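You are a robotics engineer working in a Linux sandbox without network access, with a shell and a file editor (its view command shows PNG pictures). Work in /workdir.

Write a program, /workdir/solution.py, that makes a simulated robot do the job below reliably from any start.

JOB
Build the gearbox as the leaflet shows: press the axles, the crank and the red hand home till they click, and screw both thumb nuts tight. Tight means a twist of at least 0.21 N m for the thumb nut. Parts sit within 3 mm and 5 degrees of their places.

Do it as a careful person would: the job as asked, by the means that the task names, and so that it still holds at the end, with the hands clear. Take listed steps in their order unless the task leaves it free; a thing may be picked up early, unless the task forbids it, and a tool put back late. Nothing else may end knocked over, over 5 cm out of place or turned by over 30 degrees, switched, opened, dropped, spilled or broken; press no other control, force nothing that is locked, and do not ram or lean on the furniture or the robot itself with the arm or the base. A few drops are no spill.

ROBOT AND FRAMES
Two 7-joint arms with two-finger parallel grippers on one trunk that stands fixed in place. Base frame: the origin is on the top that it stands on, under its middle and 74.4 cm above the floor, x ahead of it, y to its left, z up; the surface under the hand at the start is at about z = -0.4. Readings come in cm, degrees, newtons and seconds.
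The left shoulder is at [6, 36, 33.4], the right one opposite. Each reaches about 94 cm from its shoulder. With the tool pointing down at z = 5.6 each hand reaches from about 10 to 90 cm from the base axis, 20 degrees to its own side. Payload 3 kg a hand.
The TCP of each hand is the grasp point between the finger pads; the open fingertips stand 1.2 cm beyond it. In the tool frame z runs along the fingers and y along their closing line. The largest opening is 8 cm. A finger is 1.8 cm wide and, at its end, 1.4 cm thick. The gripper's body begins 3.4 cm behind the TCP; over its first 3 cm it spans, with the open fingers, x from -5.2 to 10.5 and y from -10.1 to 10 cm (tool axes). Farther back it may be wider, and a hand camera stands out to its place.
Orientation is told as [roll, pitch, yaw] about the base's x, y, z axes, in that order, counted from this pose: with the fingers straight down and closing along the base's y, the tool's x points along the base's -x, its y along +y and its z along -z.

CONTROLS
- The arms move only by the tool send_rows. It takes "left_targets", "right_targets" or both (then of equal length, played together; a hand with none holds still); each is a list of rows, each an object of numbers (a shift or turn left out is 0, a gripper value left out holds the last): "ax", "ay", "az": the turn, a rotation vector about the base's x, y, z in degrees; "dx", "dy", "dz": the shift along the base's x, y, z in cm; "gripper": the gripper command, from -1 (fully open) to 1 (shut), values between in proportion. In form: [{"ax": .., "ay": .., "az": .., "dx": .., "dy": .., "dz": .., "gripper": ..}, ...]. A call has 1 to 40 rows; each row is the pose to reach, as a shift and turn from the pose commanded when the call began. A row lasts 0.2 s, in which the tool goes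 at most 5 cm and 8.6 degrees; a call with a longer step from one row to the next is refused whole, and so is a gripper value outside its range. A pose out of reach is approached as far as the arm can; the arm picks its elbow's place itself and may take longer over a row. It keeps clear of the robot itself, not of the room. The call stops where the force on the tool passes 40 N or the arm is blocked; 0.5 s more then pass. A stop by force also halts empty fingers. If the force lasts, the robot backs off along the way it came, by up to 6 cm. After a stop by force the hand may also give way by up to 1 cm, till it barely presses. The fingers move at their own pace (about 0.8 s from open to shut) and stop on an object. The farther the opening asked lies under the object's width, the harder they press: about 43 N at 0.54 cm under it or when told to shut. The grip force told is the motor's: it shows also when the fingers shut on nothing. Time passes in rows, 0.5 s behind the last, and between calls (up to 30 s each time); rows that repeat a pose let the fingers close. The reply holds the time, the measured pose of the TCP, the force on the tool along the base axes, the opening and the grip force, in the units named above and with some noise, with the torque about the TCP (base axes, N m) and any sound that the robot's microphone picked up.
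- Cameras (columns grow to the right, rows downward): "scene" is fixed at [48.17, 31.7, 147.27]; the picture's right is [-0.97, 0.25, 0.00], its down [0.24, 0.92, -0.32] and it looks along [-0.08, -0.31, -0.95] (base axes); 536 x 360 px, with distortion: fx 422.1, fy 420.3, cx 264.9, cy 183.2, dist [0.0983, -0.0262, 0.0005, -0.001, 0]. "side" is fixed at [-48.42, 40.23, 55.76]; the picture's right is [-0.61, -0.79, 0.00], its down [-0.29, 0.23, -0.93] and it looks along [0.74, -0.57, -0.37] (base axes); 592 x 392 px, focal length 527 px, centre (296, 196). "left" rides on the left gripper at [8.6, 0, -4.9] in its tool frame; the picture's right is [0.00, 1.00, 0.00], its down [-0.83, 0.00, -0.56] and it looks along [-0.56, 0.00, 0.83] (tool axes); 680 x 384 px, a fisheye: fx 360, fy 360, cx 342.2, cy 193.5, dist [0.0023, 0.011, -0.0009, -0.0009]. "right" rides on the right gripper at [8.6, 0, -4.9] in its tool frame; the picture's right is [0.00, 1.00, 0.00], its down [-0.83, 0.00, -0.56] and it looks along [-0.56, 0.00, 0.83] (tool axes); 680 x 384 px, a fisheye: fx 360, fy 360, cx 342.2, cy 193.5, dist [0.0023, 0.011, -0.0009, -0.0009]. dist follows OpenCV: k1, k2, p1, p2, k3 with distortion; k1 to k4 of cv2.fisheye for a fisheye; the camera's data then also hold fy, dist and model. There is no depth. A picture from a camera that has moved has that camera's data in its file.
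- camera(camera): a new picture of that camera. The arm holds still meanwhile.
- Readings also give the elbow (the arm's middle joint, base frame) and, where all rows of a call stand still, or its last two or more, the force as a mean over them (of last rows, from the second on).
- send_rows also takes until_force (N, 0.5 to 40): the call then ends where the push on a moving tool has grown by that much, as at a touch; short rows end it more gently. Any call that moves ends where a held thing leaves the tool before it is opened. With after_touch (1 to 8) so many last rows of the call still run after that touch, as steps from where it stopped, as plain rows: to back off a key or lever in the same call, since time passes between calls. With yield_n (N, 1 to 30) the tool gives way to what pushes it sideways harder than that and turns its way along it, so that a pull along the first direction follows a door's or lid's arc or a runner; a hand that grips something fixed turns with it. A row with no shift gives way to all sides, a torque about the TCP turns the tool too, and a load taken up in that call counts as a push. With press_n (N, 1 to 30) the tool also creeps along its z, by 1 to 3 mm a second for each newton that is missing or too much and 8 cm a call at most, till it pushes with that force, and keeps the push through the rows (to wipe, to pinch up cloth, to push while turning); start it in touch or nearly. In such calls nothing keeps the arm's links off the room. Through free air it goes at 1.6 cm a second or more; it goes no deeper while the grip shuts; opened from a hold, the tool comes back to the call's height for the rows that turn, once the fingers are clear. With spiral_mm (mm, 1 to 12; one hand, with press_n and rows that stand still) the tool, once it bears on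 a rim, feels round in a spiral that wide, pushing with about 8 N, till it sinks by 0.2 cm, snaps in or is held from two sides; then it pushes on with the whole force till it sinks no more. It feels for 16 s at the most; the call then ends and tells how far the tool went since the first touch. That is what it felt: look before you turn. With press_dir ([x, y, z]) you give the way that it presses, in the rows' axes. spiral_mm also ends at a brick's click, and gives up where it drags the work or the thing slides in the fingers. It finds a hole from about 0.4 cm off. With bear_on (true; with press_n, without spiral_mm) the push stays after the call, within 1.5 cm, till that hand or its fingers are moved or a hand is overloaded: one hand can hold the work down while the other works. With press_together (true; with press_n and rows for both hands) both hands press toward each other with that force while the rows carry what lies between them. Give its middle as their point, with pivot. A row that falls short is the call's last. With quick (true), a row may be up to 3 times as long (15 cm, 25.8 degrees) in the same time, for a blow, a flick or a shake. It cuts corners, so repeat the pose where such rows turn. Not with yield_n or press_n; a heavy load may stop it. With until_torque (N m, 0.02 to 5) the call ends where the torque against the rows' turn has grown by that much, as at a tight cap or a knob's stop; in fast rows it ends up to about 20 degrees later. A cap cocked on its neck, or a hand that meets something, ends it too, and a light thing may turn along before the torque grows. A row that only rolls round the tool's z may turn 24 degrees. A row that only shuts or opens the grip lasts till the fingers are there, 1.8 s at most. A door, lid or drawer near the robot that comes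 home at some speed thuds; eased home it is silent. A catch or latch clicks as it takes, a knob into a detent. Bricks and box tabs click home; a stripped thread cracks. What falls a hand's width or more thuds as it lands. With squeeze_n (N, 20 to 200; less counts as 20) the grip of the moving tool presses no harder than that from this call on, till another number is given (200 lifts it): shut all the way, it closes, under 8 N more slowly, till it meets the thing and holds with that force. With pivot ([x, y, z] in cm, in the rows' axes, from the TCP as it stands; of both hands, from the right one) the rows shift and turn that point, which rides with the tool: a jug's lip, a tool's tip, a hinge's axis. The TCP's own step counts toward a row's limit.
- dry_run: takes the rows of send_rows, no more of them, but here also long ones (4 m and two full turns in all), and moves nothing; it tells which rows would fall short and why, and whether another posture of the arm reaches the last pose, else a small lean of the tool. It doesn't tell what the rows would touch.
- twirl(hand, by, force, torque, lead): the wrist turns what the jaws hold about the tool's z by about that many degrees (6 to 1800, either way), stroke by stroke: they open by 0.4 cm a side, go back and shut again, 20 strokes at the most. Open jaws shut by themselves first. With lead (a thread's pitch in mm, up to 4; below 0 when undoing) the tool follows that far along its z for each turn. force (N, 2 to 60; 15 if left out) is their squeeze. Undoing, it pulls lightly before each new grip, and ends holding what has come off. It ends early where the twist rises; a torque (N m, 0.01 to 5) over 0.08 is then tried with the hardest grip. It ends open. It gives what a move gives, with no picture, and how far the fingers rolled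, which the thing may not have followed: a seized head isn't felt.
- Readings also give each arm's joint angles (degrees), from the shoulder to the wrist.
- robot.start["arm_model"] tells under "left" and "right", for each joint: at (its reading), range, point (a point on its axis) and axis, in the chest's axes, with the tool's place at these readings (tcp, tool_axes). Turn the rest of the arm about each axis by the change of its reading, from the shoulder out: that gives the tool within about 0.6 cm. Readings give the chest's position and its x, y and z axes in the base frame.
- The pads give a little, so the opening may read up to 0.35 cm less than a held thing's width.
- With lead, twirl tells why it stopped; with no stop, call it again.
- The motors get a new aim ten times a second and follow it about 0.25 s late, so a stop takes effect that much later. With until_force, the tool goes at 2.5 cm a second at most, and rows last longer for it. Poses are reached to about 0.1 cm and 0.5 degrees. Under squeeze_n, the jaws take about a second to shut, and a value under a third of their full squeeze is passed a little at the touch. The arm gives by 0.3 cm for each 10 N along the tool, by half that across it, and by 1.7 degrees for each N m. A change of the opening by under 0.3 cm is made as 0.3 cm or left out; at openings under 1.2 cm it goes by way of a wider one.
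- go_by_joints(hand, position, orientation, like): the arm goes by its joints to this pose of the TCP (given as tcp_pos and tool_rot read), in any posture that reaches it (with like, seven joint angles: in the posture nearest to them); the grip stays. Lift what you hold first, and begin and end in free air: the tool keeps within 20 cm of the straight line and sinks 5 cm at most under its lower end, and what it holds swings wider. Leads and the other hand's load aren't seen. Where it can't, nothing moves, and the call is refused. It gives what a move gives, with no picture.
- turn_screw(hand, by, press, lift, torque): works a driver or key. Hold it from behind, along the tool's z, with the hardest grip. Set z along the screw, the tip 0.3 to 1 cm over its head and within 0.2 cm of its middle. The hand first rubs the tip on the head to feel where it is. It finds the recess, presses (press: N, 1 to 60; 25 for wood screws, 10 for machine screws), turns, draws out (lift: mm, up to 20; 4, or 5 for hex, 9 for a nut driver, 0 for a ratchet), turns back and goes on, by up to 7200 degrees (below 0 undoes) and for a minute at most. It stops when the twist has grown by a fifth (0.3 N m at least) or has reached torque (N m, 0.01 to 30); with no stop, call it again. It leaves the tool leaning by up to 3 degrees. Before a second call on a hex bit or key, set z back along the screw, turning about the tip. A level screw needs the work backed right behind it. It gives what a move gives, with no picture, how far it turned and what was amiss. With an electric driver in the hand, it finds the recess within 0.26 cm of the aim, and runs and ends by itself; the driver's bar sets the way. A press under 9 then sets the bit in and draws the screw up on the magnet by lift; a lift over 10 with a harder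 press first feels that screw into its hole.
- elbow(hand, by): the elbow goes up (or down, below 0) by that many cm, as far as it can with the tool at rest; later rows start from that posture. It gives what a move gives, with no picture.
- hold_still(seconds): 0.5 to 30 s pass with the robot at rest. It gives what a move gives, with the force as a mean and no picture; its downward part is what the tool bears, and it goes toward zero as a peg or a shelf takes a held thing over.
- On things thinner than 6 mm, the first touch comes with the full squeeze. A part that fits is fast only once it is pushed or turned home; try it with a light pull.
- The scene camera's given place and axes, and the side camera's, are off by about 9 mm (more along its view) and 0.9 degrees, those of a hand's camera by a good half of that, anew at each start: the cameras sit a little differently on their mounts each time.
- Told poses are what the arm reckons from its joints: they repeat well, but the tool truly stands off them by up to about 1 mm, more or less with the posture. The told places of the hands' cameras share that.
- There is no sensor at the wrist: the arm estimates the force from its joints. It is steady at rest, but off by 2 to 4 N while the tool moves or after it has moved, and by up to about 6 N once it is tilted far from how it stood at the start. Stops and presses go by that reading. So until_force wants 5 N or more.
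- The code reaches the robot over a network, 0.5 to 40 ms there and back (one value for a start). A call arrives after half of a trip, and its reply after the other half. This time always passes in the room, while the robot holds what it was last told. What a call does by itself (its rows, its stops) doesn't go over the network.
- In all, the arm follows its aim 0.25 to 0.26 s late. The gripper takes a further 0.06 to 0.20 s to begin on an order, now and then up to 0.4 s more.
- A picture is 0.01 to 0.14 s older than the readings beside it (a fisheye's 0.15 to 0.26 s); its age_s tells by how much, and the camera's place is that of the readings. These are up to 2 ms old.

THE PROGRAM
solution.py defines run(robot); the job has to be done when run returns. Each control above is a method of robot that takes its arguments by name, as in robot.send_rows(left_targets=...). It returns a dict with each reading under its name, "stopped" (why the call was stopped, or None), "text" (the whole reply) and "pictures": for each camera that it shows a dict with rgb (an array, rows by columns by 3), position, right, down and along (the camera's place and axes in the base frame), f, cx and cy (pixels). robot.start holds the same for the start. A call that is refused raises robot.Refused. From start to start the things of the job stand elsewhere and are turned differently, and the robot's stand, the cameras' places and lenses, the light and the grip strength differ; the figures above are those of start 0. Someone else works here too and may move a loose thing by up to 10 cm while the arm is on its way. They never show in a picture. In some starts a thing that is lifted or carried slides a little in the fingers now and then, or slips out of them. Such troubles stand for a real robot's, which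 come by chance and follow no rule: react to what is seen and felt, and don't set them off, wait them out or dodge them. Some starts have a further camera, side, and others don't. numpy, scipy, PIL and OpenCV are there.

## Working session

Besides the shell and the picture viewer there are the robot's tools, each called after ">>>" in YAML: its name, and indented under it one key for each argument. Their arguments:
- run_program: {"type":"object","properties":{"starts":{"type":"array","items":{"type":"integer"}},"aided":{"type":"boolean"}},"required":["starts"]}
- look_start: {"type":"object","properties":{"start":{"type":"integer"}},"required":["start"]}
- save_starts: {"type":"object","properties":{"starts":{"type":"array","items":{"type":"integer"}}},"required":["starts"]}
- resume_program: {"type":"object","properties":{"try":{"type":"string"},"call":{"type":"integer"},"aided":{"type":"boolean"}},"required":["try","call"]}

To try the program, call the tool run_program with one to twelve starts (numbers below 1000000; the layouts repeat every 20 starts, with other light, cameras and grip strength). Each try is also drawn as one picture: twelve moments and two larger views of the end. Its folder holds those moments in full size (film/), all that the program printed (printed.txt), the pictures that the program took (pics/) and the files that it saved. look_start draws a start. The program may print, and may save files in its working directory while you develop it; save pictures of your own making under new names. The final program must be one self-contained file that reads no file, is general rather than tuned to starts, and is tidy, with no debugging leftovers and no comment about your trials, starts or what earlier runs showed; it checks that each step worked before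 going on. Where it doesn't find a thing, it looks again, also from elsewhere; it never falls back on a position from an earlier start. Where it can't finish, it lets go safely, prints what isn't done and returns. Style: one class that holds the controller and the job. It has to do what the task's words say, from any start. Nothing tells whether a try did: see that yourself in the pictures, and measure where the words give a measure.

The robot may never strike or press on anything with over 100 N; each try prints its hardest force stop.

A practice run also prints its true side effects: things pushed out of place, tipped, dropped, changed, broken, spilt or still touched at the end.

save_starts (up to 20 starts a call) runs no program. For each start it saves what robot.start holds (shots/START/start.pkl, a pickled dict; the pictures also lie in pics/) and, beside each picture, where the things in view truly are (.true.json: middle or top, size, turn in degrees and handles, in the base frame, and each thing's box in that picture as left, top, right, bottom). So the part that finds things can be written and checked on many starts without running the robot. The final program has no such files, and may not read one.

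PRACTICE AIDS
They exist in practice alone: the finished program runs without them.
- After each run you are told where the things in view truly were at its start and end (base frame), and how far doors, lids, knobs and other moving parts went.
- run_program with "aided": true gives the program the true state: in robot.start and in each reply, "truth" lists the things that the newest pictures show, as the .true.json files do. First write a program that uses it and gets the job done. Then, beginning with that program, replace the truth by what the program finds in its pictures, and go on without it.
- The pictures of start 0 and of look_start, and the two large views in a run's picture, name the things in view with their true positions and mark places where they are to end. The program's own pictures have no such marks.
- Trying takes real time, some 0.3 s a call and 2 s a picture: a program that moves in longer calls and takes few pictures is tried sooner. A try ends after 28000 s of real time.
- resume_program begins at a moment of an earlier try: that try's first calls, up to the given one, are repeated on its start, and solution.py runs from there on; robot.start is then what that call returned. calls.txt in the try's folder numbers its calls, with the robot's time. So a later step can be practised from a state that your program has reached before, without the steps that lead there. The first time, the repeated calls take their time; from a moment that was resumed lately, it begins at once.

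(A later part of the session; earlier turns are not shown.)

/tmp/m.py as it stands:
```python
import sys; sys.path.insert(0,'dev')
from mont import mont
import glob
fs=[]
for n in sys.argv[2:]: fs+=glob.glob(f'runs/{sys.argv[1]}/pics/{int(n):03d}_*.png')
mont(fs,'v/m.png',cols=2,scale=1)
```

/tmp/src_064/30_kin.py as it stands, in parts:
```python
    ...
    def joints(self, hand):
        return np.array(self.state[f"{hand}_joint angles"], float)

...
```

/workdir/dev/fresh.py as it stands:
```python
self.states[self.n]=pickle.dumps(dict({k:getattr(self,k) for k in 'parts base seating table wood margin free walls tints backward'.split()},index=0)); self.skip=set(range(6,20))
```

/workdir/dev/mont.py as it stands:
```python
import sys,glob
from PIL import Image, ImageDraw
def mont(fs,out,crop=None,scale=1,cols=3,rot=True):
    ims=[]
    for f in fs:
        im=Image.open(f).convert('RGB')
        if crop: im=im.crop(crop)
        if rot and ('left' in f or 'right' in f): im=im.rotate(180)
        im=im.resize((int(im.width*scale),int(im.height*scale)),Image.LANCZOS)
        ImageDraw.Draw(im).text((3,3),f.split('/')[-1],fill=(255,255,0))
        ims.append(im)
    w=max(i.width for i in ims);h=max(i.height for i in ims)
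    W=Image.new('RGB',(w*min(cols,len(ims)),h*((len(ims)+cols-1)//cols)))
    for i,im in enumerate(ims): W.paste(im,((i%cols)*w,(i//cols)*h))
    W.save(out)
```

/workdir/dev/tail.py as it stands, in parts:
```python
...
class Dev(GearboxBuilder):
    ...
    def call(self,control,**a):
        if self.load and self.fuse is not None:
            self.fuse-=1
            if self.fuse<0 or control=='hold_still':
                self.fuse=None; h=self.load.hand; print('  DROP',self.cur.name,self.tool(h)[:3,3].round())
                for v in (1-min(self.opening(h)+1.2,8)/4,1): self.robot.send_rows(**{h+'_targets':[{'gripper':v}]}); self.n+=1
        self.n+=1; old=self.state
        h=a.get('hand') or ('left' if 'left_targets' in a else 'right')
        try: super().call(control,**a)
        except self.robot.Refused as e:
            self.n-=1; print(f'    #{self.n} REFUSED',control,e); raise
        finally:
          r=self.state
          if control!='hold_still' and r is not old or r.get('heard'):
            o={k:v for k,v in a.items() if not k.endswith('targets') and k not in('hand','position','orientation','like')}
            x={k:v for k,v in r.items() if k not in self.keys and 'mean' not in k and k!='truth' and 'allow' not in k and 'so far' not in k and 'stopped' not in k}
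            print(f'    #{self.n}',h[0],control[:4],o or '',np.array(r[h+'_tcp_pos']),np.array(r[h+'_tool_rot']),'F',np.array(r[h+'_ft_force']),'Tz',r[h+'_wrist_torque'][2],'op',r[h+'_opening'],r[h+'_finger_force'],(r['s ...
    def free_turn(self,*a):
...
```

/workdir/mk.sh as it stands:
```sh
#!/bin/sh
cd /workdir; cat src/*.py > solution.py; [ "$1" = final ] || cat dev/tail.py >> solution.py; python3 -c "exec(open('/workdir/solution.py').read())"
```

View /workdir/runs/065_start156/film.png

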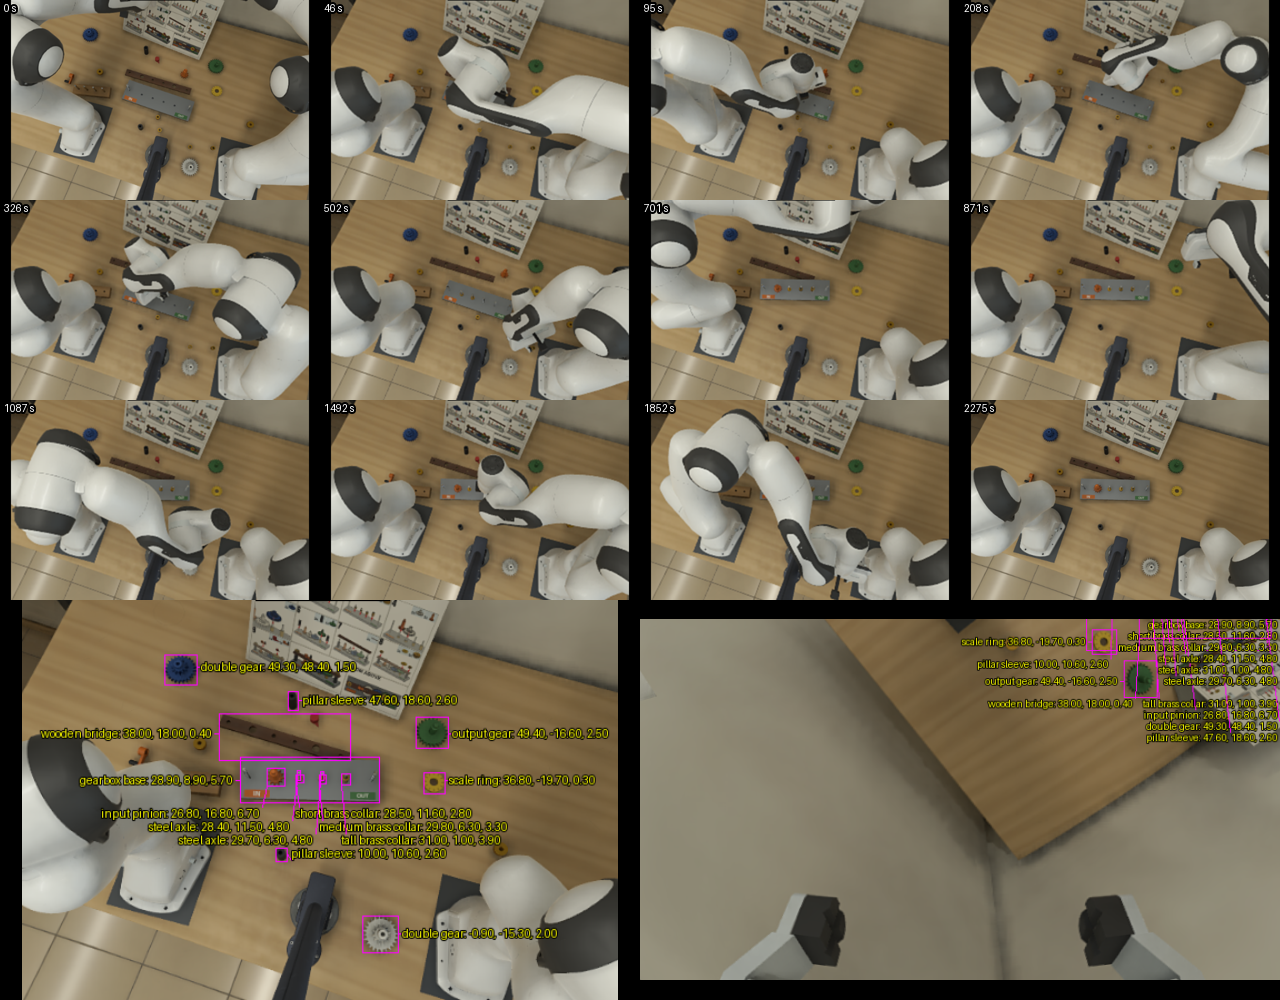

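```bash
cd /workdir && awk '$2>480 && $2<800' runs/065_start156/calls.txt | awk '{printf "%s:%s:%s | ", $1,$2,substr($4,1,4)}'; echo; ls runs/065_start156/pics | grep png | tr '\n' ' '
```

```text
281:483.1:send | 282:484.0:send | 283:485.5:send | 284:486.8:hold | 285:486.8:came | 286:489.4:send | 287:491.9:go_b | 288:494.3:go_b | 289:496.4:go_b | 290:498.2:go_b | 291:499.4:hold | 292:499.5:came | 293:501.6:send | 294:503.4:send | 295:504.5:send | 296:506.0:send | 297:506.9:send | 298:508.6:go_b | 299:510.2:go_b | 300:511.4:hold | 301:511.4:came | 302:512.2:send | 303:513.9:send | 304:518.5:send | 305:523.0:send | 306:523.9:send | 307:525.6:send | 308:526.9:hold | 309:526.9:came | 310:528.9:send | 311:530.9:go_b | 312:532.3:go_b | 313:533.5:hold | 314:533.5:came | 315:535.7:send | 316:537.6:send | 317:538.8:send | 318:540.5:send | 319:541.4:send | 320:544.0:go_b | 321:545.5:go_b | 322:546.7:hold | 323:546.7:came | 324:547.5:send | 325:549.4:send | 326:554.0:send | 327:559.5:send | 328:560.4:send | 329:562.3:send | 330:563.5:hold | 331:563.6:came | 332:564.7:send | 333:566.0:go_b | 334:567.3:hold | 335:567.3:came | 336:569.5:send | 337:571.2:send | 338:572.1:send | 339:573.6:send | 340:574.5:send | 341:576.8:go_b | 342:578.0:hold | 343:578.1:came | 344:579.6:send | 345:581.3:send | 346:585.8:send | 347:590.4:send | 348:591.3:send | 349:593.0:send | 350:594.5:send | 351:595.3:go_b | 352:596.6:hold | 353:596.6:came | 354:599.0:send | 355:602.5:send | 356:603.2:send | 357:605.2:send | 358:606.3:send | 359:609.3:send | 360:611.7:go_b | 361:613.9:go_b | 362:618.4:go_b | 363:627.7:send | 364:632.8:send | 365:634.6:go_b | 366:636.5:go_b | 367:641.9:go_b | 368:643.8:go_b | 369:653.5:send | 370:656.7:go_b | 371:658.7:go_b | 372:660.6:go_b | 373:664.7:go_b | 374:666.4:go_b | 375:674.9:send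 | 376:685.0:send | 377:687.1:send | 378:688.4:hold | 379:688.4:came | 380:689.1:send | 381:689.9:send | 382:690.6:send | 383:691.3:send | 384:692.7:send | 385:697.8:go_b | 386:698.8:go_b | 387:701.0:go_b | 388:702.9:go_b | 389:704.9:go_b | 390:707.6:go_b | 391:716.1:send | 392:723.5:send | 393:729.0:send | 394:730.3:hold | 395:730.3:came | 396:733.3:go_b | 397:741.9:send | 398:747.5:send | 399:748.7:hold | 400:748.8:came | 401:750.5:send | 402:755.6:go_b | 403:757.8:go_b | 404:760.4:go_b | 405:763.2:go_b | 406:766.0:go_b | 407:767.2:hold | 408:767.2:came | 409:771.5:send | 410:774.3:go_b | 411:777.0:go_b | 412:782.5:go_b | 413:784.2:go_b | 414:792.7:send | 415:795.9:send | 
000_left.png 000_right.png 000_scene.png 000_side.png 002_left.png 004_right.png 008_left.png 011_right.png 018_left.png 021_left.png 025_left.png 028_left.png 032_left.png 035_left.png 039_left.png 042_left.png 049_right.png 052_right.png 056_right.png 059_right.png 063_right.png 067_right.png 071_right.png 074_right.png 078_right.png 086_left.png 089_left.png 093_left.png 097_left.png 1009_left.png 101_left.png 1090_left.png 1096_left.png 1103_right.png 1107_right.png 1110_right.png 1113_right.png 113_left.png 117_left.png 120_left.png 129_right.png 150_right.png 170_right.png 180_right.png 198_left.png 209_left.png 225_right.png 236_right.png 253_left.png 265_left.png 280_right.png 291_right.png 299_right.png 311_left.png 320_left.png 329_left.png 336_right.png 346_right.png 354_right.png 360_right.png 369_right.png 378_right.png 382_right.png 390_right.png 401_right.png 432_left.png 450_left.png 457_left.png 465_right.png 477_left.png 493_left.png 501_left.png 512_right.png 531_left.png 539_left.png 545_left.png 554_right.png 578_left.png 594_left.png 601_left.png 609_right.png 620_left.png 636_left.png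 644_left.png 655_right.png 668_left.png 676_left.png 683_left.png 694_right.png 703_left.png 713_left.png 729_left.png 735_left.png 743_right.png 747_right.png 751_right.png 754_right.png 764_left.png 778_left.png 793_right.png 798_right.png 816_left.png 825_left.png 828_left.png 838_right.png 848_left.png 856_left.png 862_left.png 872_right.png 883_left.png 891_left.png 895_left.png 903_right.png 913_left.png 922_left.png 925_left.png 932_right.png 942_left.png 953_left.png 966_left.png 972_left.png 979_right.png 983_right.png 986_right.png 989_right.png 999_left.png 
```

```bash
cd /workdir && cat > /tmp/map.py <<'E'
import sys,glob,os
r=sys.argv[1]
c=[l.split() for l in open(f'runs/{r}/calls.txt') if 'camera' in l]
p=sorted([os.path.basename(f)[:-4] for f in glob.glob(f'runs/{r}/pics/*.png') if not os.path.basename(f).startswith('000')],key=lambda s:int(s.split('_')[0]))
print(len(c),len(p))
print(' | '.join(f'{a[0]}@{a[1]}={b}' for a,b in zip(c,p)))
E
python3 /tmp/map.py 065_start156; python3 /tmp/m.py 065_start156 360 369 378 382 390 401 432 465
```

```text
122 122
2@1.3=002_left | 4@2.5=004_right | 7@6.5=008_left | 10@10.0=011_right | 15@16.9=018_left | 18@20.0=021_left | 21@22.8=025_left | 24@26.1=028_left | 27@28.9=032_left | 30@32.2=035_left | 33@35.1=039_left | 36@38.2=042_left | 41@46.0=049_right | 44@49.0=052_right | 47@51.9=056_right | 50@55.1=059_right | 53@58.0=063_right | 56@64.2=067_right | 59@68.4=071_right | 62@72.6=074_right | 65@76.7=078_right | 71@88.2=086_left | 74@92.4=089_left | 77@96.5=093_left | 80@100.6=097_left | 84@105.1=101_left | 93@127.9=113_left | 96@133.3=117_left | 99@136.8=120_left | 106@160.0=129_right | 124@193.8=150_right | 141@228.1=170_right | 150@241.8=180_right | 166@270.4=198_left | 176@286.4=209_left | 190@310.6=225_right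 | 200@325.9=236_right | 216@355.1=253_left | 227@371.0=265_left | 241@395.0=280_right | 251@408.0=291_right | 259@423.4=299_right | 268@460.7=311_left | 277@472.3=320_left | 285@486.8=329_left | 292@499.5=336_right | 301@511.4=346_right | 309@526.9=354_right | 314@533.5=360_right | 323@546.7=369_right | 331@563.6=378_right | 335@567.3=382_right | 343@578.1=390_right | 353@596.6=401_right | 379@688.4=432_left | 395@730.3=450_left | 400@748.8=457_left | 408@767.2=465_right | 418@805.2=477_left | 432@827.5=493_left | 439@854.1=501_left | 448@874.8=512_right | 464@930.2=531_left | 472@938.6=539_left | 477@959.1=545_left | 485@976.7=554_right | 506@1064.6=578_left | 520@1094.6=594_left | 526@1110.8=601_left | 534@1135.6=609_right | 543@1175.7=620_left | 558@1210.1=636_left | 565@1235.0=644_left | 574@1281.9=655_right | 586@1317.4=668_left | 594@1325.8=676_left | 599@1346.4=683_left | 609@1368.5=694_right | 617@1398.3=703_left | 627@1412.6=713_left | 640@1447.9=729_left | 645@1468.6=735_left | 653@1484.0=743_right | 657@1488.8=747_right | 660@1493.0=751_right | 663@1497.1=754_right | 672@1532.8=764_left | 685@1560.3=778_left | 698@1600.5=793_right | 703@1612.8=798_right | 718@1686.7=816_left | 727@1697.1=825_left | 730@1703.5=828_left | 739@1725.1=838_right | 747@1758.5=848_left | 755@1766.9=856_left | 760@1787.7=862_left | 769@1808.9=872_right | 779@1838.3=883_left | 787@1846.8=891_left | 790@1853.3=895_left | 798@1868.9=903_right | 808@1901.8=913_left | 817@1912.0=922_left | 820@1918.4=925_left | 827@1932.5=932_right | 835@1964.5=942_left | 846@1980.3=953_left | 858@2004.6=966_left | 863@2025.2=972_left | 870@2041.8=979_right | 874@2047.0=983_right | 877@2051.3=986_right | 880@2057.4=989_right | 888@2088.3=999_left | 898@2103.8=1009_left | 977@2217.6=1090_left | 982@2238.4=1096_left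 | 989@2253.6=1103_right | 993@2260.9=1107_right | 996@2265.1=1110_right | 999@2269.0=1113_right
```

View /workdir/v/m.png

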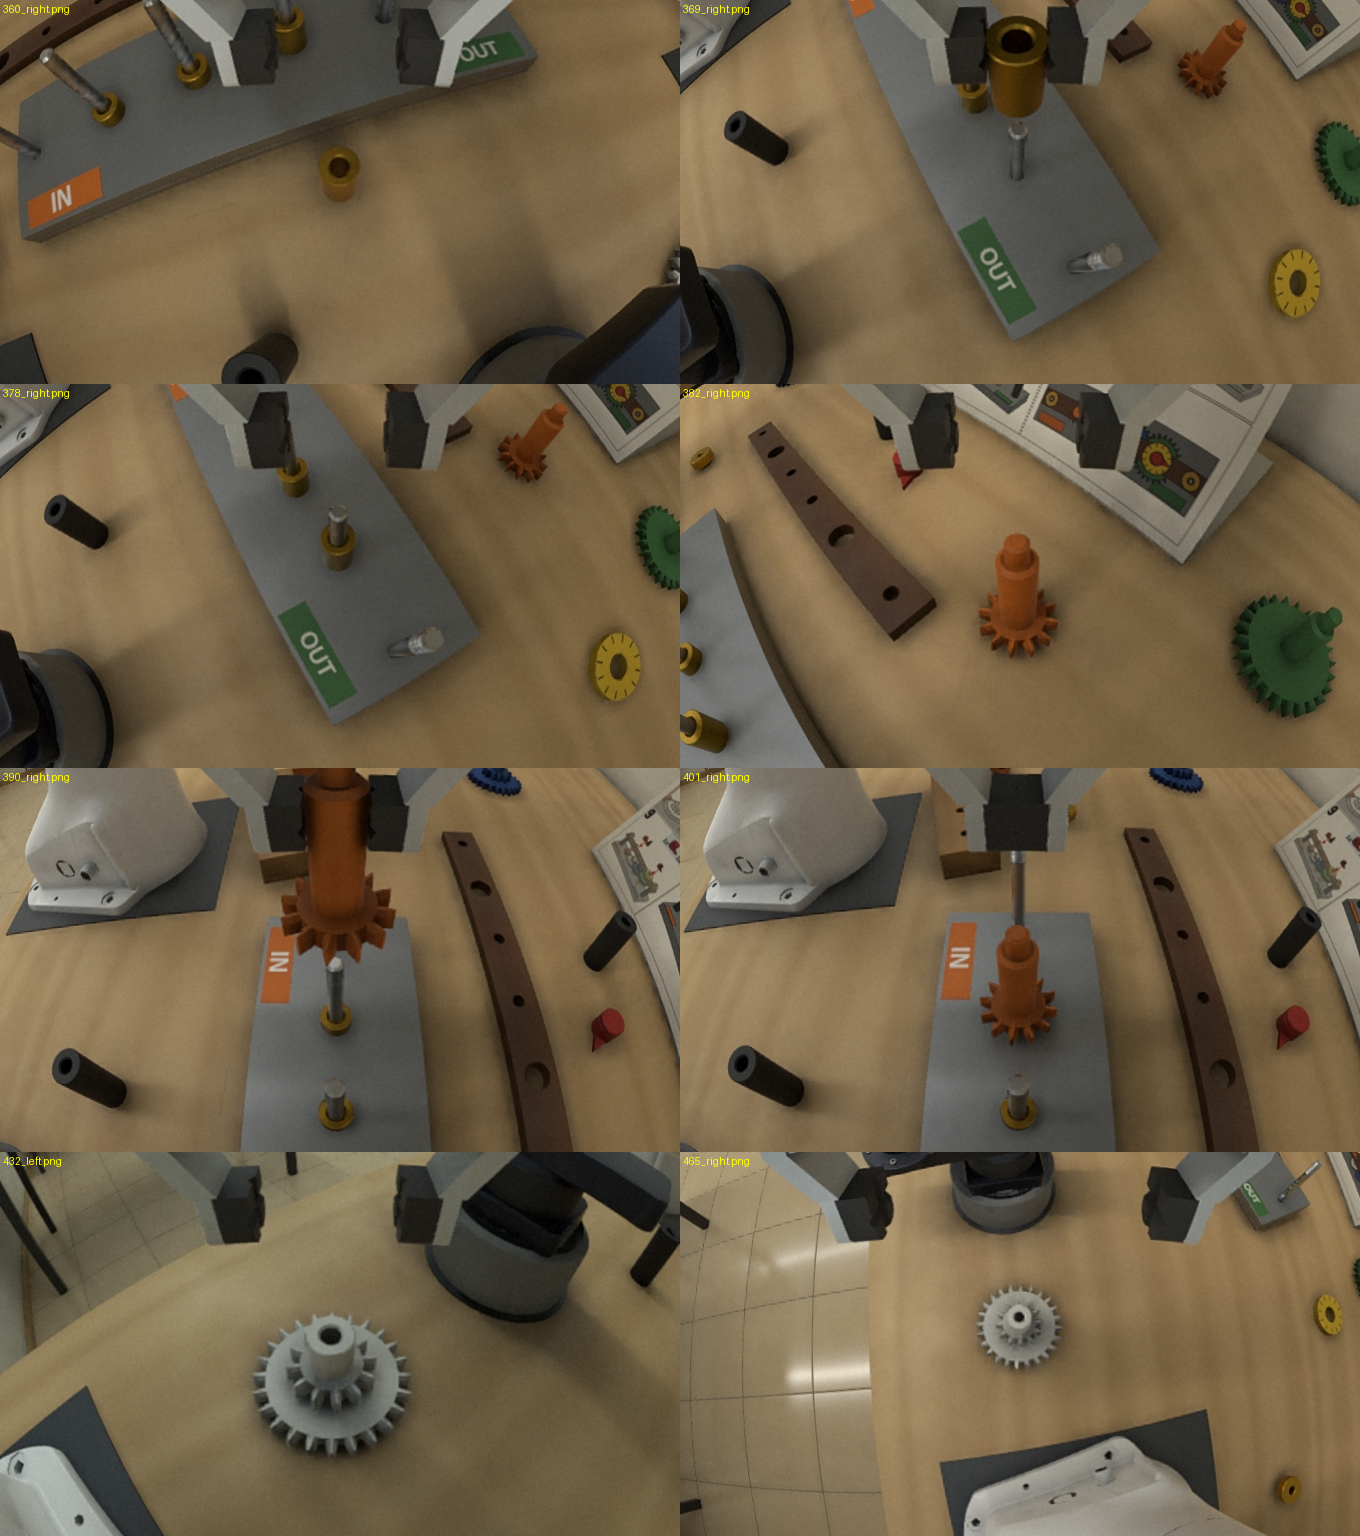

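```bash
cd /workdir && cat src/30_kin.py
```

```text
    # ================================================================== geometry
    @staticmethod
    def pose(at=(0, 0, 0), yaw=0.0, pitch=0.0, roll=0.0):
        matrix = np.eye(4)
        matrix[:3, :3] = Rotation.from_euler("xyz", (roll, pitch, yaw), degrees=True).as_matrix()
        matrix[:3, 3] = at
        return matrix

    @staticmethod
    def shifted(pose, by):
        moved = pose.copy()
        moved[:3, 3] += by
        return moved

    @classmethod
    def raised(cls, pose, by):
        return cls.shifted(pose, (0, 0, by))

    @staticmethod
    def apply(pose, points):
        return np.asarray(points, float) @ pose[:3, :3].T + pose[:3, 3]

    @staticmethod
    def heading(vector):
        return float(np.degrees(np.arctan2(vector[1], vector[0])))

    @staticmethod
    def toward(angle):
        return np.array([np.cos(np.radians(angle)), np.sin(np.radians(angle)), 0.0])

    @staticmethod
    def wrap(angle, period=360.0):
        return (angle + period / 2) % period - period / 2

    @staticmethod
    def apart(first, second):
        """Distance of two places as seen from above."""
        return float(np.hypot(first[0] - second[0], first[1] - second[1]))

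    # ================================================================== kinematics
    def frames(self, hand, joints):
        """Frames of the shoulder, the seven links and the tool, for each row of joint readings."""
        angles = np.radians(np.atleast_2d(joints) * self.JOINT_SIGN[hand] + self.JOINT_ZERO)
        chain = [np.tile(self.shifted(np.eye(4), self.shoulder[hand]), (len(angles), 1, 1))]
        for angle, (length, twist, offset) in zip(angles.T, self.LINKS):
            flat = 1 - abs(twist)
            turn = np.tile(np.eye(4), (len(angles), 1, 1))
            turn[:, 0, 0] = turn[:, 1, 1] = np.cos(angle)
            turn[:, 1, 0], turn[:, 0, 1], turn[:, 2, 3] = np.sin(angle), -np.sin(angle), offset
            link = np.array([[1, 0, 0, length], [0, flat, -twist, 0], [0, twist, flat, 0], [0, 0, 0, 1]])
            chain.append(chain[-1] @ link @ turn)
        chain.append(chain[-1] @ self.raised(np.diag([-1.0, -1, 1, 1]), self.TOOL_LENGTH))
        return np.stack(chain, 1)

    def postures(self, hand, tool):
        """All postures for a tool pose, by branch and by the swing of the wrist about the tool's axis.

        Returns their joint readings (NaN where there is none) and their swings; 0 is the plain posture.
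        """
        upper, bend, fore, crook = self.LINKS[2][2], self.LINKS[3][0], self.LINKS[4][2], self.LINKS[6][0]
        axis = tool[:3, 2]
        line = tool[:3, 3] - self.TOOL_LENGTH * axis - self.shoulder[hand]
        plain = np.cross(axis, (-line[1], line[0], 0))
        plain /= np.linalg.norm(plain)
        swing = np.radians(np.arange(-180, 180, 5))[:, None]
        x6 = np.cos(swing) * plain + np.sin(swing) * np.cross(axis, plain)
        wrist = line - crook * x6
        first, second = np.hypot(upper, bend), np.hypot(fore, bend)

        def dot(a, b):
            return (a * b).sum(-1, keepdims=True)

        found = []
        with np.errstate(invalid="ignore"):
            q4 = (np.arccos((first ** 2 + second ** 2 - dot(wrist, wrist)) / (2 * first * second))
                  - np.pi - np.arctan2(bend, upper) - np.arctan2(bend, fore))
            across = upper * np.sin(q4) + bend * np.cos(q4) - bend
            along = upper * np.cos(q4) - bend * np.sin(q4) + fore
            out, up = dot(wrist, x6), -dot(wrist, axis)
            q7 = np.arctan2(dot(x6, tool[:3, 1]), -dot(x6, tool[:3, 0]))
            for flip, mirror in product((1, -1), repeat=2):
                q6 = (np.arctan2(out, up) + flip * np.arccos(along / np.hypot(out, up))) % (2 * np.pi)
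                y4, x5 = np.sin(q6) * x6 - np.cos(q6) * axis, np.cos(q6) * x6 + np.sin(q6) * axis
                x4 = (wrist - along * y4) / across
                q5 = np.arctan2(-dot(x5, np.cross(x4, y4)), dot(x5, x4))
                x3, z3 = np.cos(q4) * x4 - np.sin(q4) * y4, np.sin(q4) * x4 + np.cos(q4) * y4
                q1, q2 = np.arctan2(mirror * z3[:, 1:2], mirror * z3[:, :1]), mirror * np.arccos(z3[:, 2:])
                y2 = np.hstack([-np.sin(q1), np.cos(q1), 0 * q1])
                q3 = np.arctan2(dot(x3, y2), dot(x3, np.cross(y2, z3)))
                found.append(np.hstack([q1, q2, q3, q4, q5, q6, q7]))
        joints = (np.degrees(np.vstack(found)) - self.JOINT_ZERO) * self.JOINT_SIGN[hand]
        middle = self.limits[hand][6].mean()
        joints[:, 6] = middle + self.wrap(joints[:, 6] - middle)
        return joints, np.tile(np.degrees(swing[:, 0]), 4)

    def slack(self, hand, joints):
        """How far each joint is from its nearer end."""
        return np.minimum(joints - self.limits[hand][:, 0], self.limits[hand][:, 1] - joints)

    def joints(self, hand):
        return np.array(self.state[f"{hand}_joint angles"], float)

    def tool(self, hand):
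        return self.pose(self.state[f"{hand}_tcp_pos"], *self.state[f"{hand}_tool_rot"][::-1]) @ self.DOWN

    def opening(self, hand):
        return float(self.state[f"{hand}_opening"])

    def force(self, hand):
        return np.array(self.state[f"{hand}_ft_force"], float)

    def other(self, hand):
        return self.HANDS[hand == self.HANDS[0]]

    # ================================================================== collision checks
    def tool_balls(self, tools, opening, load=()):
        """Balls over the gripper, its fingers and its load, for each tool pose."""
        finger = np.array([(-0.3, 0.7, 0.45, 0.75), (0.3, 0.7, 0.45, 0.75), (0, 1.0, -0.7, 1.0), (0, 1.7, -2.4, 1.2)])
        finger[:, 1] += opening / 2
        local = np.vstack([self.PALM, finger, finger * (1, -1, 1, 1), np.reshape(load, (-1, 4))])
        centres = np.einsum("nij,bj->nbi", tools[:, :3, :3], local[:, :3]) + tools[:, None, :3, 3]
        return centres, local[:, 3]

    def arm_balls(self, frames):
        links = frames[:, self.ARM[:, 0].astype(int)]
        return np.einsum("nbij,bj->nbi", links[..., :3, :3], self.ARM[:, 1:4]) + links[..., :3, 3], self.ARM[:, 4]

    def robot_balls(self, hand, joints):
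        """Rows of centre and radius that cover an arm in one posture, with room to spare round what moves."""
        frames = self.frames(hand, joints)
        (arm, arm_radii), (tool, tool_radii) = self.arm_balls(frames), self.tool_balls(frames[:, -1], 8.0)
        return np.vstack([np.c_[arm[0], arm_radii + 1.2 * (self.ARM[:, 0] > 0)], np.c_[tool[0], tool_radii + 1.2]])

    @staticmethod
    def ball_gap(centres, radii, others, other_radii):
        offsets = centres[:, :, None] - others[..., None, :, :]
        return (np.sqrt(np.einsum("...i,...i", offsets, offsets)) - radii[:, None] - other_radii).min((1, 2))

    @staticmethod
    def block_gaps(points, blocks):
        x, y, yaw, half_length, half_width, rounding, top = blocks.T
        dx, dy = points[:, :1] - x, points[:, 1:2] - y
        cos, sin = np.cos(np.radians(yaw)), np.sin(np.radians(yaw))
        beside = np.hypot(np.maximum(np.abs(dx * cos + dy * sin) - half_length, 0),
                          np.maximum(np.abs(dy * cos - dx * sin) - half_width, 0)) - rounding
        return np.hypot(np.maximum(beside, 0), np.maximum(points[:, 2:] - top, 0)).min(1, initial=99)

    def drum_gap(self, centres, radii):
        """Least distance of each set of balls from the drums round the arms' feet."""
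        offset, radius, bottom, top = self.DRUM
        beside = np.min([np.linalg.norm(centres[..., :2] - self.shoulder[hand][:2] - (offset, -offset * side), axis=2)
                         for hand, side in self.SIDE.items()], 0) - radius
        return (np.hypot(beside.clip(0), centres[..., 2] - centres[..., 2].clip(bottom, top)) - radii).min(1)

    def room_gap(self, centres, radii, blocks):
        """Least distance of each set of balls from the table, the walls, the leaflet and the things."""
        height = centres[..., 2] - self.table
        feet = centres[..., :2] - self.LEAN * height[..., None] * self.backward
        leaflet = np.maximum(0.93 * self.margin[self.cells(feet)] - 0.7 - 0.05 * height, height - self.LEAFLET_TOP)
        gaps = np.min([height + 0.3, leaflet, -(centres[..., :2] @ self.walls[:, :2].T + self.walls[:, 2]).max(-1)], 0)
        if len(blocks):
            low = centres[..., 2] - radii < blocks[:, -1].max() + 4
            gaps[low] = np.minimum(gaps[low], self.block_gaps(centres[low], blocks))
        return (gaps - radii).min(1)

    def clearance(self, hand, joints, scene, opening, load=()):
        """For each posture, the room to spare between several pairs of things: below zero they might touch."""
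        frames = self.frames(hand, joints)
        arm, arm_radii = self.arm_balls(frames)
        tool, tool_radii = self.tool_balls(frames[:, -1], opening, load)
        link = self.ARM[:, 0]
        trunk, outer, wrist = link <= 2, link >= 3, link >= 5
        other, mast = ((balls[:, :3], balls[:, 3]) for balls in (scene.balls, self.MAST))
        return np.column_stack([
            self.drum_gap(tool, tool_radii) * 2,
            self.room_gap(tool, tool_radii, scene.blocks) - 0.2,
            self.room_gap(arm[:, outer], arm_radii[outer], scene.blocks) - 1.5,
            self.ball_gap(tool, tool_radii, arm[:, trunk], arm_radii[trunk]) - 1.6,
            self.ball_gap(arm[:, wrist], arm_radii[wrist], arm[:, trunk], arm_radii[trunk]) - 2.0,
            self.ball_gap(tool, tool_radii, *other) - 1.6,
            self.ball_gap(arm[:, outer], arm_radii[outer], *other) - 2.3,
            self.ball_gap(tool, tool_radii, *mast) + 0.3,
            self.ball_gap(arm[:, outer], arm_radii[outer], *mast) - 1.0])

    def scene(self, hand, blocks=None):
        """What an arm has to keep clear of: the things and the other arm, or some blocks and that arm parked."""
        other = self.other(hand)
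        if blocks is None:
            return SimpleNamespace(balls=self.robot_balls(other, self.joints(other)), blocks=self.blocks())
        return SimpleNamespace(balls=self.robot_balls(other, self.rest_posture(other)), blocks=blocks)

    def widen_room(self, places):
        """The room is convex, so everything between places known to be free is free too."""
        points = np.vstack([self.free, places])
        hull = ConvexHull(points)
        self.free = points[hull.vertices]
        self.walls = hull.equations - (0, 0, 2.0)
        lengths = np.linalg.norm(points[hull.simplices[:, 0]] - points[hull.simplices[:, 1]], axis=1)
        self.backward = self.walls[(lengths * (self.walls[:, 0] > 0.7)).argmax(), :2]

    # ================================================================== planning
    def rest_posture(self, hand):
        """The arm drawn in and up, and turned as far away from the other as the walls allow."""
        postures = np.array([(inward, -30, 0, 90, 0, 130, 0) for inward in range(-40, 41, 10)], float)
        room = self.room_gap(*self.tool_balls(self.frames(hand, postures)[:, -1], 8.0), ())
        return postures[np.minimum(room, 3).argmax()]

    def usable(self, hand, joints):
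        """Which postures keep away from the joints' ends, from a stretched elbow and from a flipped wrist."""
        return (self.slack(hand, joints).min(1) > 1.5) & (joints[:, 3] > 38) & (np.abs(joints[:, 4]) < 110)

    def nearest_posture(self, hand, tool, like):
        joints = self.postures(hand, tool)[0]
        joints = joints[self.usable(hand, joints)]
        return joints[np.abs(joints - like).sum(1).argmin()] if len(joints) else None

    def trace(self, hand, joints, tools, scene, opening):
        """The postures in which an arm follows some tool poses, as far as it can."""
        postures = [joints]
        for tool in tools:
            joints = self.nearest_posture(hand, tool, joints)
            if (joints is None or np.abs(joints - postures[-1]).max() > 35
                    or self.clearance(hand, joints, scene, opening).min() < 0):
                break
            postures.append(joints)
        return postures[1:]

    def stations(self, hand, options, blocks=None):
        """Yields those options whose short way the tool can follow, the easiest first.

        Each gets its hand, the postures at the head and the end of its way, and a cost for strain and tight room.
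        """
        rated, scene, done = [], self.scene(hand, blocks), set()
        fixed = np.vstack([scene.balls + (0, 0, 0, 1.8), self.MAST])
        for option in options:
            centres, radii = self.tool_balls(np.array(option.way), option.opening)
            if self.drum_gap(centres, radii).min() < 0 or self.room_gap(centres, radii, scene.blocks).min() < 0.2:
                continue
            room = min((self.block_gaps(centres[-1], scene.blocks) - radii).min(),
                       self.ball_gap(centres, radii, fixed[:, :3], fixed[:, 3]).min() / 6)
            joints, swing = self.postures(hand, option.way[-1])
            strain = (np.minimum(np.abs(swing) / 20, 2.5) + np.abs(joints[:, 2]) / 120
                      + np.maximum(1 - self.slack(hand, joints) / (12, 12, 12, 5, 12, 8, 25), 0).sum(1)
                      + np.maximum(65 - joints[:, 3], 0) / 20 + 1.5 * np.clip(1 - room, 0, 1)
                      + sum(np.maximum(1.5 - np.abs(joints - barred).max(1) / 30, 0) for barred in self.barred[hand]))
            cost = option.cost + strain + np.abs(joints - self.joints(hand)).max(1) / 900
            order = np.flatnonzero(self.usable(hand, joints) & (strain < self.MOST_STRAIN))
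            order = order[cost[order].argsort()]
            rated += [(cost[order[rank]], option, joints[order[rank]])
                      for rank in (0, 1, 4, 7, 12) if rank < len(order)]
        for cost, option, joints in sorted(rated, key=lambda row: row[0]):
            postures = [] if id(option) in done else self.trace(hand, joints, option.way[::-1], scene, option.opening)
            if len(postures) == len(option.way):
                done.add(id(option))
                yield SimpleNamespace(**{**vars(option), "cost": cost}, hand=hand, joints=postures[-1], ending=joints)

    def both_stations(self, options, blocks):
        """Yields the stations of both hands for some options, the easiest and nearest first."""
        return merge(*(self.stations(hand, options, blocks) for hand in self.HANDS), key=lambda station: (
            station.cost + np.linalg.norm((self.tool(station.hand) - station.way[0])[:3, 3]) / 80))

    def joint_gaps(self, postures, others):
        return np.linalg.norm((postures - others) * self.JOINT_WEIGHT, axis=-1)

    def roomy(self, hand, postures, room_in):
        """Which postures are fit to be passed through on a route."""
        return (room_in(postures).min(1) > 1.0) & (self.slack(hand, postures).min(1) > 2) & (postures[:, 3] > 35)

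    def passable(self, first, second, room_in):
        """Whether a straight joint move keeps well clear, or near its ends about as clear as those are."""
        share = np.linspace(0, 1, int(self.joint_gaps(first, second) / 2) + 12)[:, None]
        room = room_in(first + share * (second - first))
        return (room >= np.minimum(np.minimum(room[0] + 2 * share, room[-1] + 2 * (1 - share)) - 0.4, 1.5)).all()

    def detours(self, hand, start, goal):
        """Postures that may serve between two others: the arm drawn in, the tool raised, and random ones."""
        postures, mix = [], self.random.random((120, 1))
        for end in (start, goal):
            tool = self.frames(hand, end)[0, -1]
            facing = self.heading(tool[:3, 3] - self.shoulder[hand])
            for (lean, fold), spin in product(((-8, 140), (-5, 115), (-30, 140), (20, 105), (3, 143), (12, 128)),
                                              (start[6], goal[6])):
                postures.append([-self.SIDE[hand] * facing, lean, 0, fold, 0, 180 - lean - fold, spin])
            for out, up in product((-10, 0, 6, 12), (0, 7, 14)):
                near = self.nearest_posture(hand, self.shifted(tool, self.toward(facing) * out + (0, 0, up)), end)
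                if near is not None and (out or up):
                    postures.append(near)
        return [*postures, *(start + mix * (goal - start) + self.random.normal(0, 22, (120, 7)))]

    def escape(self, hand, posture, room_in):
        """Postures that wind from a tight one to the arm's rest, found by growing a random tree."""
        rest, tips, paths = self.rest_posture(hand), [posture], [[]]
        for turn in range(4000):
            aim = self.random.uniform(*self.limits[hand].T) if turn % 3 else self.random.normal(rest, 25)
            gaps = self.joint_gaps(np.array(tips), aim)
            near = gaps.argmin()
            tip = tips[near] + (aim - tips[near]) * min(self.random.uniform(10, 45) / gaps[near], 1)
            if self.roomy(hand, tip[None], room_in) and self.passable(tips[near], tip, room_in):
                tips.append(tip)
                paths.append(paths[near] + [tip])
                if self.passable(tip, rest, room_in):
                    return paths[-1] + [rest]
        return []

    def shortest(self, hand, goal, postures, room_in):
        """The shortest passable route from here to a goal by way of some postures; it keeps a load low."""
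        postures = np.reshape(postures, (-1, 7))
        nodes = np.vstack([self.joints(hand), goal, postures[self.roomy(hand, postures, room_in)]])
        length = self.joint_gaps(nodes[:, None], nodes) + 15 + 10 * np.maximum(3 - room_in(nodes).min(1), 0)
        length += 3 * np.maximum(self.frames(hand, nodes)[:, -1, 2, 3] - 18, 0) * self.carries(hand)
        cleared = set()
        for _ in range(400):
            before = dijkstra(length, indices=0, return_predecessors=True)[1]
            if before[1] < 0:
                break
            path = [1]
            while path[0]:
                path.insert(0, before[path[0]])
            for a, b in zip(path, path[1:]):
                if (a, b) not in cleared and not self.passable(nodes[a], nodes[b], room_in):
                    length[a, b] = length[b, a] = 0
                    break
                cleared.add((a, b))
            else:
                return list(nodes[path])
        return []

    def route(self, hand, goal):
        """Postures that lead from here to the goal by straight joint moves without touching anything, if any do."""
        start, load = self.joints(hand), self.load.balls if self.carries(hand) else ()
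        room_in = partial(self.clearance, hand, scene=self.scene(hand), opening=self.opening(hand), load=load)
        return self.shortest(hand, goal, self.detours(hand, start, goal), room_in) or self.shortest(
            hand, goal, self.escape(hand, start, room_in) + self.escape(hand, goal, room_in), room_in)

    # ================================================================== moves
    def call(self, control, **arguments):
        """Runs one of the robot's controls, keeps its readings, listens for a click and watches a carried part."""
        self.state = getattr(self.robot, control)(**arguments)
        self.clicked |= bool(re.search("snap|click", str(self.state.get("heard"))))
        if self.load:
            hand, part = self.load.hand, self.load.part
            if abs(self.opening(hand) - self.load.width) > 0.4:
                self.aim[hand], self.load.width = self.tool(hand), self.opening(hand)
                self.load = self.load if self.squeezes(hand) else None
                raise self.Setback(f"the {part.name} slipped", part)
            if self.squeezes(hand):
                part.pose = self.tool(hand) @ self.load.held

    def squeezes(self, hand):
        return self.opening(hand) > 0.3 and self.state[f"{hand}_finger_force"] > 5

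    def carries(self, hand):
        return bool(self.load) and self.load.hand == hand

    def go_to(self, stations):
        """Takes an arm to the first of some stations that it gets to, with the other arm out of the way."""
        for station in islice(stations, 4):
            hand = station.hand
            if not self.carries(hand) and abs(self.opening(hand) - station.opening) > 0.15:
                if any(self.room_gap(*self.tool_balls(self.tool(hand)[None], opening), self.blocks()) < 0
                       for opening in np.linspace(self.opening(hand), station.opening, 5)):
                    self.move(hand, self.raised(self.aim[hand], 5))
                self.grip(hand, station.opening)
            self.park(self.other(hand))
            if self.travel(hand, station.joints):
                return station
            self.barred[hand].append(station.ending)
            if not self.carries(hand):
                self.park(hand)
        raise self.Setback("the arm did not get there")

    def travel(self, hand, goal):
        """Takes an arm to a posture through free air; tells whether it got there."""
        if np.abs(goal - self.joints(hand)).max() < 0.3:
            return True
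        route = self.route(hand, goal)
        for start, end in zip(route, route[1:]):
            before = self.joints(hand)
            if not self.swing(hand, start, end):
                self.swing(hand, self.joints(hand), before)
                return False
            self.trail[hand].append(before)
        return len(route) > 0

    def swing(self, hand, start, end, halvings=3):
        """One straight joint move, made in halves if the tool's path bulges or sags, or is long under a load.

        If the robot refuses it, or the arm has strayed into another posture, the tool follows the same path in rows.
        """
        tools = self.frames(hand, np.linspace(start, end, int(np.abs(end - start).sum() / 3) + 2))[:, -1]
        path, middle = tools[:, :3, 3], (start + end) / 2
        bulge = np.linalg.norm(path - np.linspace(path[0], path[-1], len(path)), axis=1).max()
        if halvings and (bulge > 16 or path[:, 2].min() < path[[0, -1], 2].min() - 3.5
                         or self.carries(hand) and self.apart(path[0], path[-1]) > 25):
            return self.swing(hand, start, middle, halvings - 1) and self.swing(hand, middle, end, halvings - 1)
        if np.abs(self.joints(hand) - start).max() < 10:
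            turn = Rotation.from_matrix((tools[-1] @ self.DOWN)[:3, :3]).as_euler("xyz", degrees=True)
            with suppress(self.robot.Refused):
                self.call("go_by_joints", hand=hand, position=path[-1].tolist(), orientation=turn.tolist(),
                          like=end.tolist())
                return self.arrived(hand, tools[-1])
        return all(self.follow(hand, tools[first:first + 40]) for first in range(1, len(tools), 40))

    def arrived(self, hand, goal):
        """Whether the last move reached its goal; notes the pose from which the next rows count."""
        miss = np.linalg.norm(self.tool(hand)[:3, 3] - goal[:3, 3])
        there = not self.state["stopped"] and miss < 0.3 + self.GIVE * np.linalg.norm(self.force(hand))
        self.aim[hand] = goal if there else self.tool(hand)
        return there

    def park(self, hand):
        """Takes an arm to its rest, if need be back through the postures by which it came."""
        rest = self.rest_posture(hand)
        for posture in self.trail[hand][:-7:-1]:
            if np.abs(self.joints(hand) - rest).max() < 5 or self.travel(hand, rest):
                break
            self.travel(hand, posture)

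    @staticmethod
    def difference(goal, start):
        """The shift and the turn that lead from one pose to another."""
        turn = Rotation.from_matrix(goal[:3, :3] @ start[:3, :3].T).as_rotvec(degrees=True)
        return np.r_[goal[:3, 3] - start[:3, 3], turn]

    def rows(self, hand, poses):
        ways = (self.difference(pose, self.aim[hand]).tolist() for pose in poses)
        return {f"{hand}_targets": [dict(zip(("dx", "dy", "dz", "ax", "ay", "az"), way)) for way in ways]}

    def follow(self, hand, poses, **options):
        """Leads the tool through some poses, one for each row; tells whether it got to the last."""
        self.call("send_rows", **self.rows(hand, poses), **options)
        return self.arrived(hand, poses[-1])

    def move(self, hand, goal, pace=2.5, **options):
        """Moves the tool straight to a pose, so far in each row; tells whether it got there."""
        start, way = self.aim[hand], self.difference(goal, self.aim[hand])
        count = int(np.clip(np.ceil(max(np.linalg.norm(way[:3]) / pace, np.linalg.norm(way[3:]) / 8)), 1, 40))
        there = self.follow(hand, [self.nudged(start, way * (row + 1) / count) for row in range(count)], **options)
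        if "on the row's line" in (self.state["stopped"] or ""):
            gone = self.difference(self.tool(hand), start)[:3] @ way[:3] / max(way[:3] @ way[:3], 1e-4)
            self.aim[hand] = self.nudged(start, way * np.clip(gone, 0, 1))
        return there

    def above(self, hand, pose):
        return self.tool(hand)[2, 3] - pose[2, 3]

    def lower(self, hand, goal, pace, force=7):
        """Goes down to a pose, unless a touch stops the tool twice at one height; returns how far over it that is."""
        last = np.inf
        for _ in range(8):
            if self.move(hand, goal, pace, until_force=force) or self.above(hand, goal) > last - 0.1:
                break
            last = self.above(hand, goal)
            self.move(hand, self.raised(goal, last + 0.25))
        return self.above(hand, goal)

    def grip(self, hand, opening, **options):
        self.call("send_rows", **{f"{hand}_targets": [{"gripper": float(np.clip(1 - opening / 4, -1, 1))}]}, **options)
```

```bash
cd /workdir && sed -i 's/range(6,20)/range(10,20)/' dev/fresh.py && python3 - <<'E'
s=open('dev/tail.py').read()
s=s.replace("(r['stopped'] or '').split(';')[0].split(': ')[-1][:70],x or '')","(r['stopped'] or '').split(';')[0].split(': ')[-1][:90],x or '','J',self.joints(h).round(),*[t['centre'] for t in r.get('truth') or [] if t['name']=='gearbox base'])")
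open('dev/tail.py','w').write(s)
E
./mk.sh
```

```text
(no output)
```

>>> run_program:
  starts: [156]
  aided: true

```text
start 156: the program ran to its end; ended at 1902 s after 825 calls; force stops 0; side effects: none; picture: runs/066_start156/film.png
truly, at the start (base frame, cm): gearbox base middle [24.7, 6.3, 5.3], turned -94.0 degrees; short brass collar middle [7.5, -13.3, 0.4], turned -27.0 degrees; short brass collar middle [11.3, 2.0, 0.4], turned -143.0 degrees; medium brass collar middle [9.7, -23.2, 0.9], turned -51.0 degrees; tall brass collar middle [16.6, 4.3, 1.5], turned -160.0 degrees; input pinion middle [41.0, -2.6, 3.3], turned 31.0 degrees; double gear middle [-0.9, -15.1, 2.0], turned 85.0 degrees; double gear middle [49.3, 48.4, 1.5], turned 19.0 degrees; output gear middle [49.4, -16.6, 2.5], turned -151.0 degrees; pillar sleeve middle [47.6, 18.6, 2.6], turned 143.0 degrees; pillar sleeve middle [10.0, 10.6, 2.6], turned -95.0 degrees; wooden bridge middle [34.0, 8.9, 0.4], turned -93.0 degrees; scale ring middle [36.8, -19.7, 0.3], turned 72.0 degrees; steel axle middle [19.9, 43.5, 4.2], turned -171.0 degrees; steel axle middle [20.6, 39.5, 4.2], turned -171.0 degrees; steel axle middle [21.2, 35.6, 4.2], turned -171.0 degrees
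truly, at the end (base frame, cm): gearbox base middle [27.8, 7.0, 5.3], turned -83.0 degrees; short brass collar middle [27.4, 9.7, 2.4], turned 11.0 degrees; short brass collar middle [26.8, 15.1, 2.4], turned -138.0 degrees; medium brass collar middle [28.1, 4.3, 2.9], turned -82.0 degrees; tall brass collar middle [28.9, -1.1, 3.5], turned -110.0 degrees; input pinion middle [26.7, 15.2, 6.3], turned 146.0 degrees; double gear middle [-0.9, -15.1, 2.0], turned 85.0 degrees; double gear middle [49.3, 48.4, 1.5], turned 19.0 degrees; output gear middle [49.4, -16.6, 2.5], turned -151.0 degrees; pillar sleeve middle [47.6, 18.6, 2.6], turned 143.0 degrees; pillar sleeve middle [10.0, 10.6, 2.6], turned -95.0 degrees; wooden bridge middle [37.7, 9.4, 0.4], turned 87.0 degrees; scale ring middle [36.8, -19.7, 0.3], turned 72.0 degrees; steel axle middle [27.4, 9.7, 4.4], turned 127.0 degrees; steel axle middle [28.9, -1.1, 4.4], turned -173.0 degrees; steel axle middle [28.1, 4.3, 4.4], turned -97.0 degrees
```

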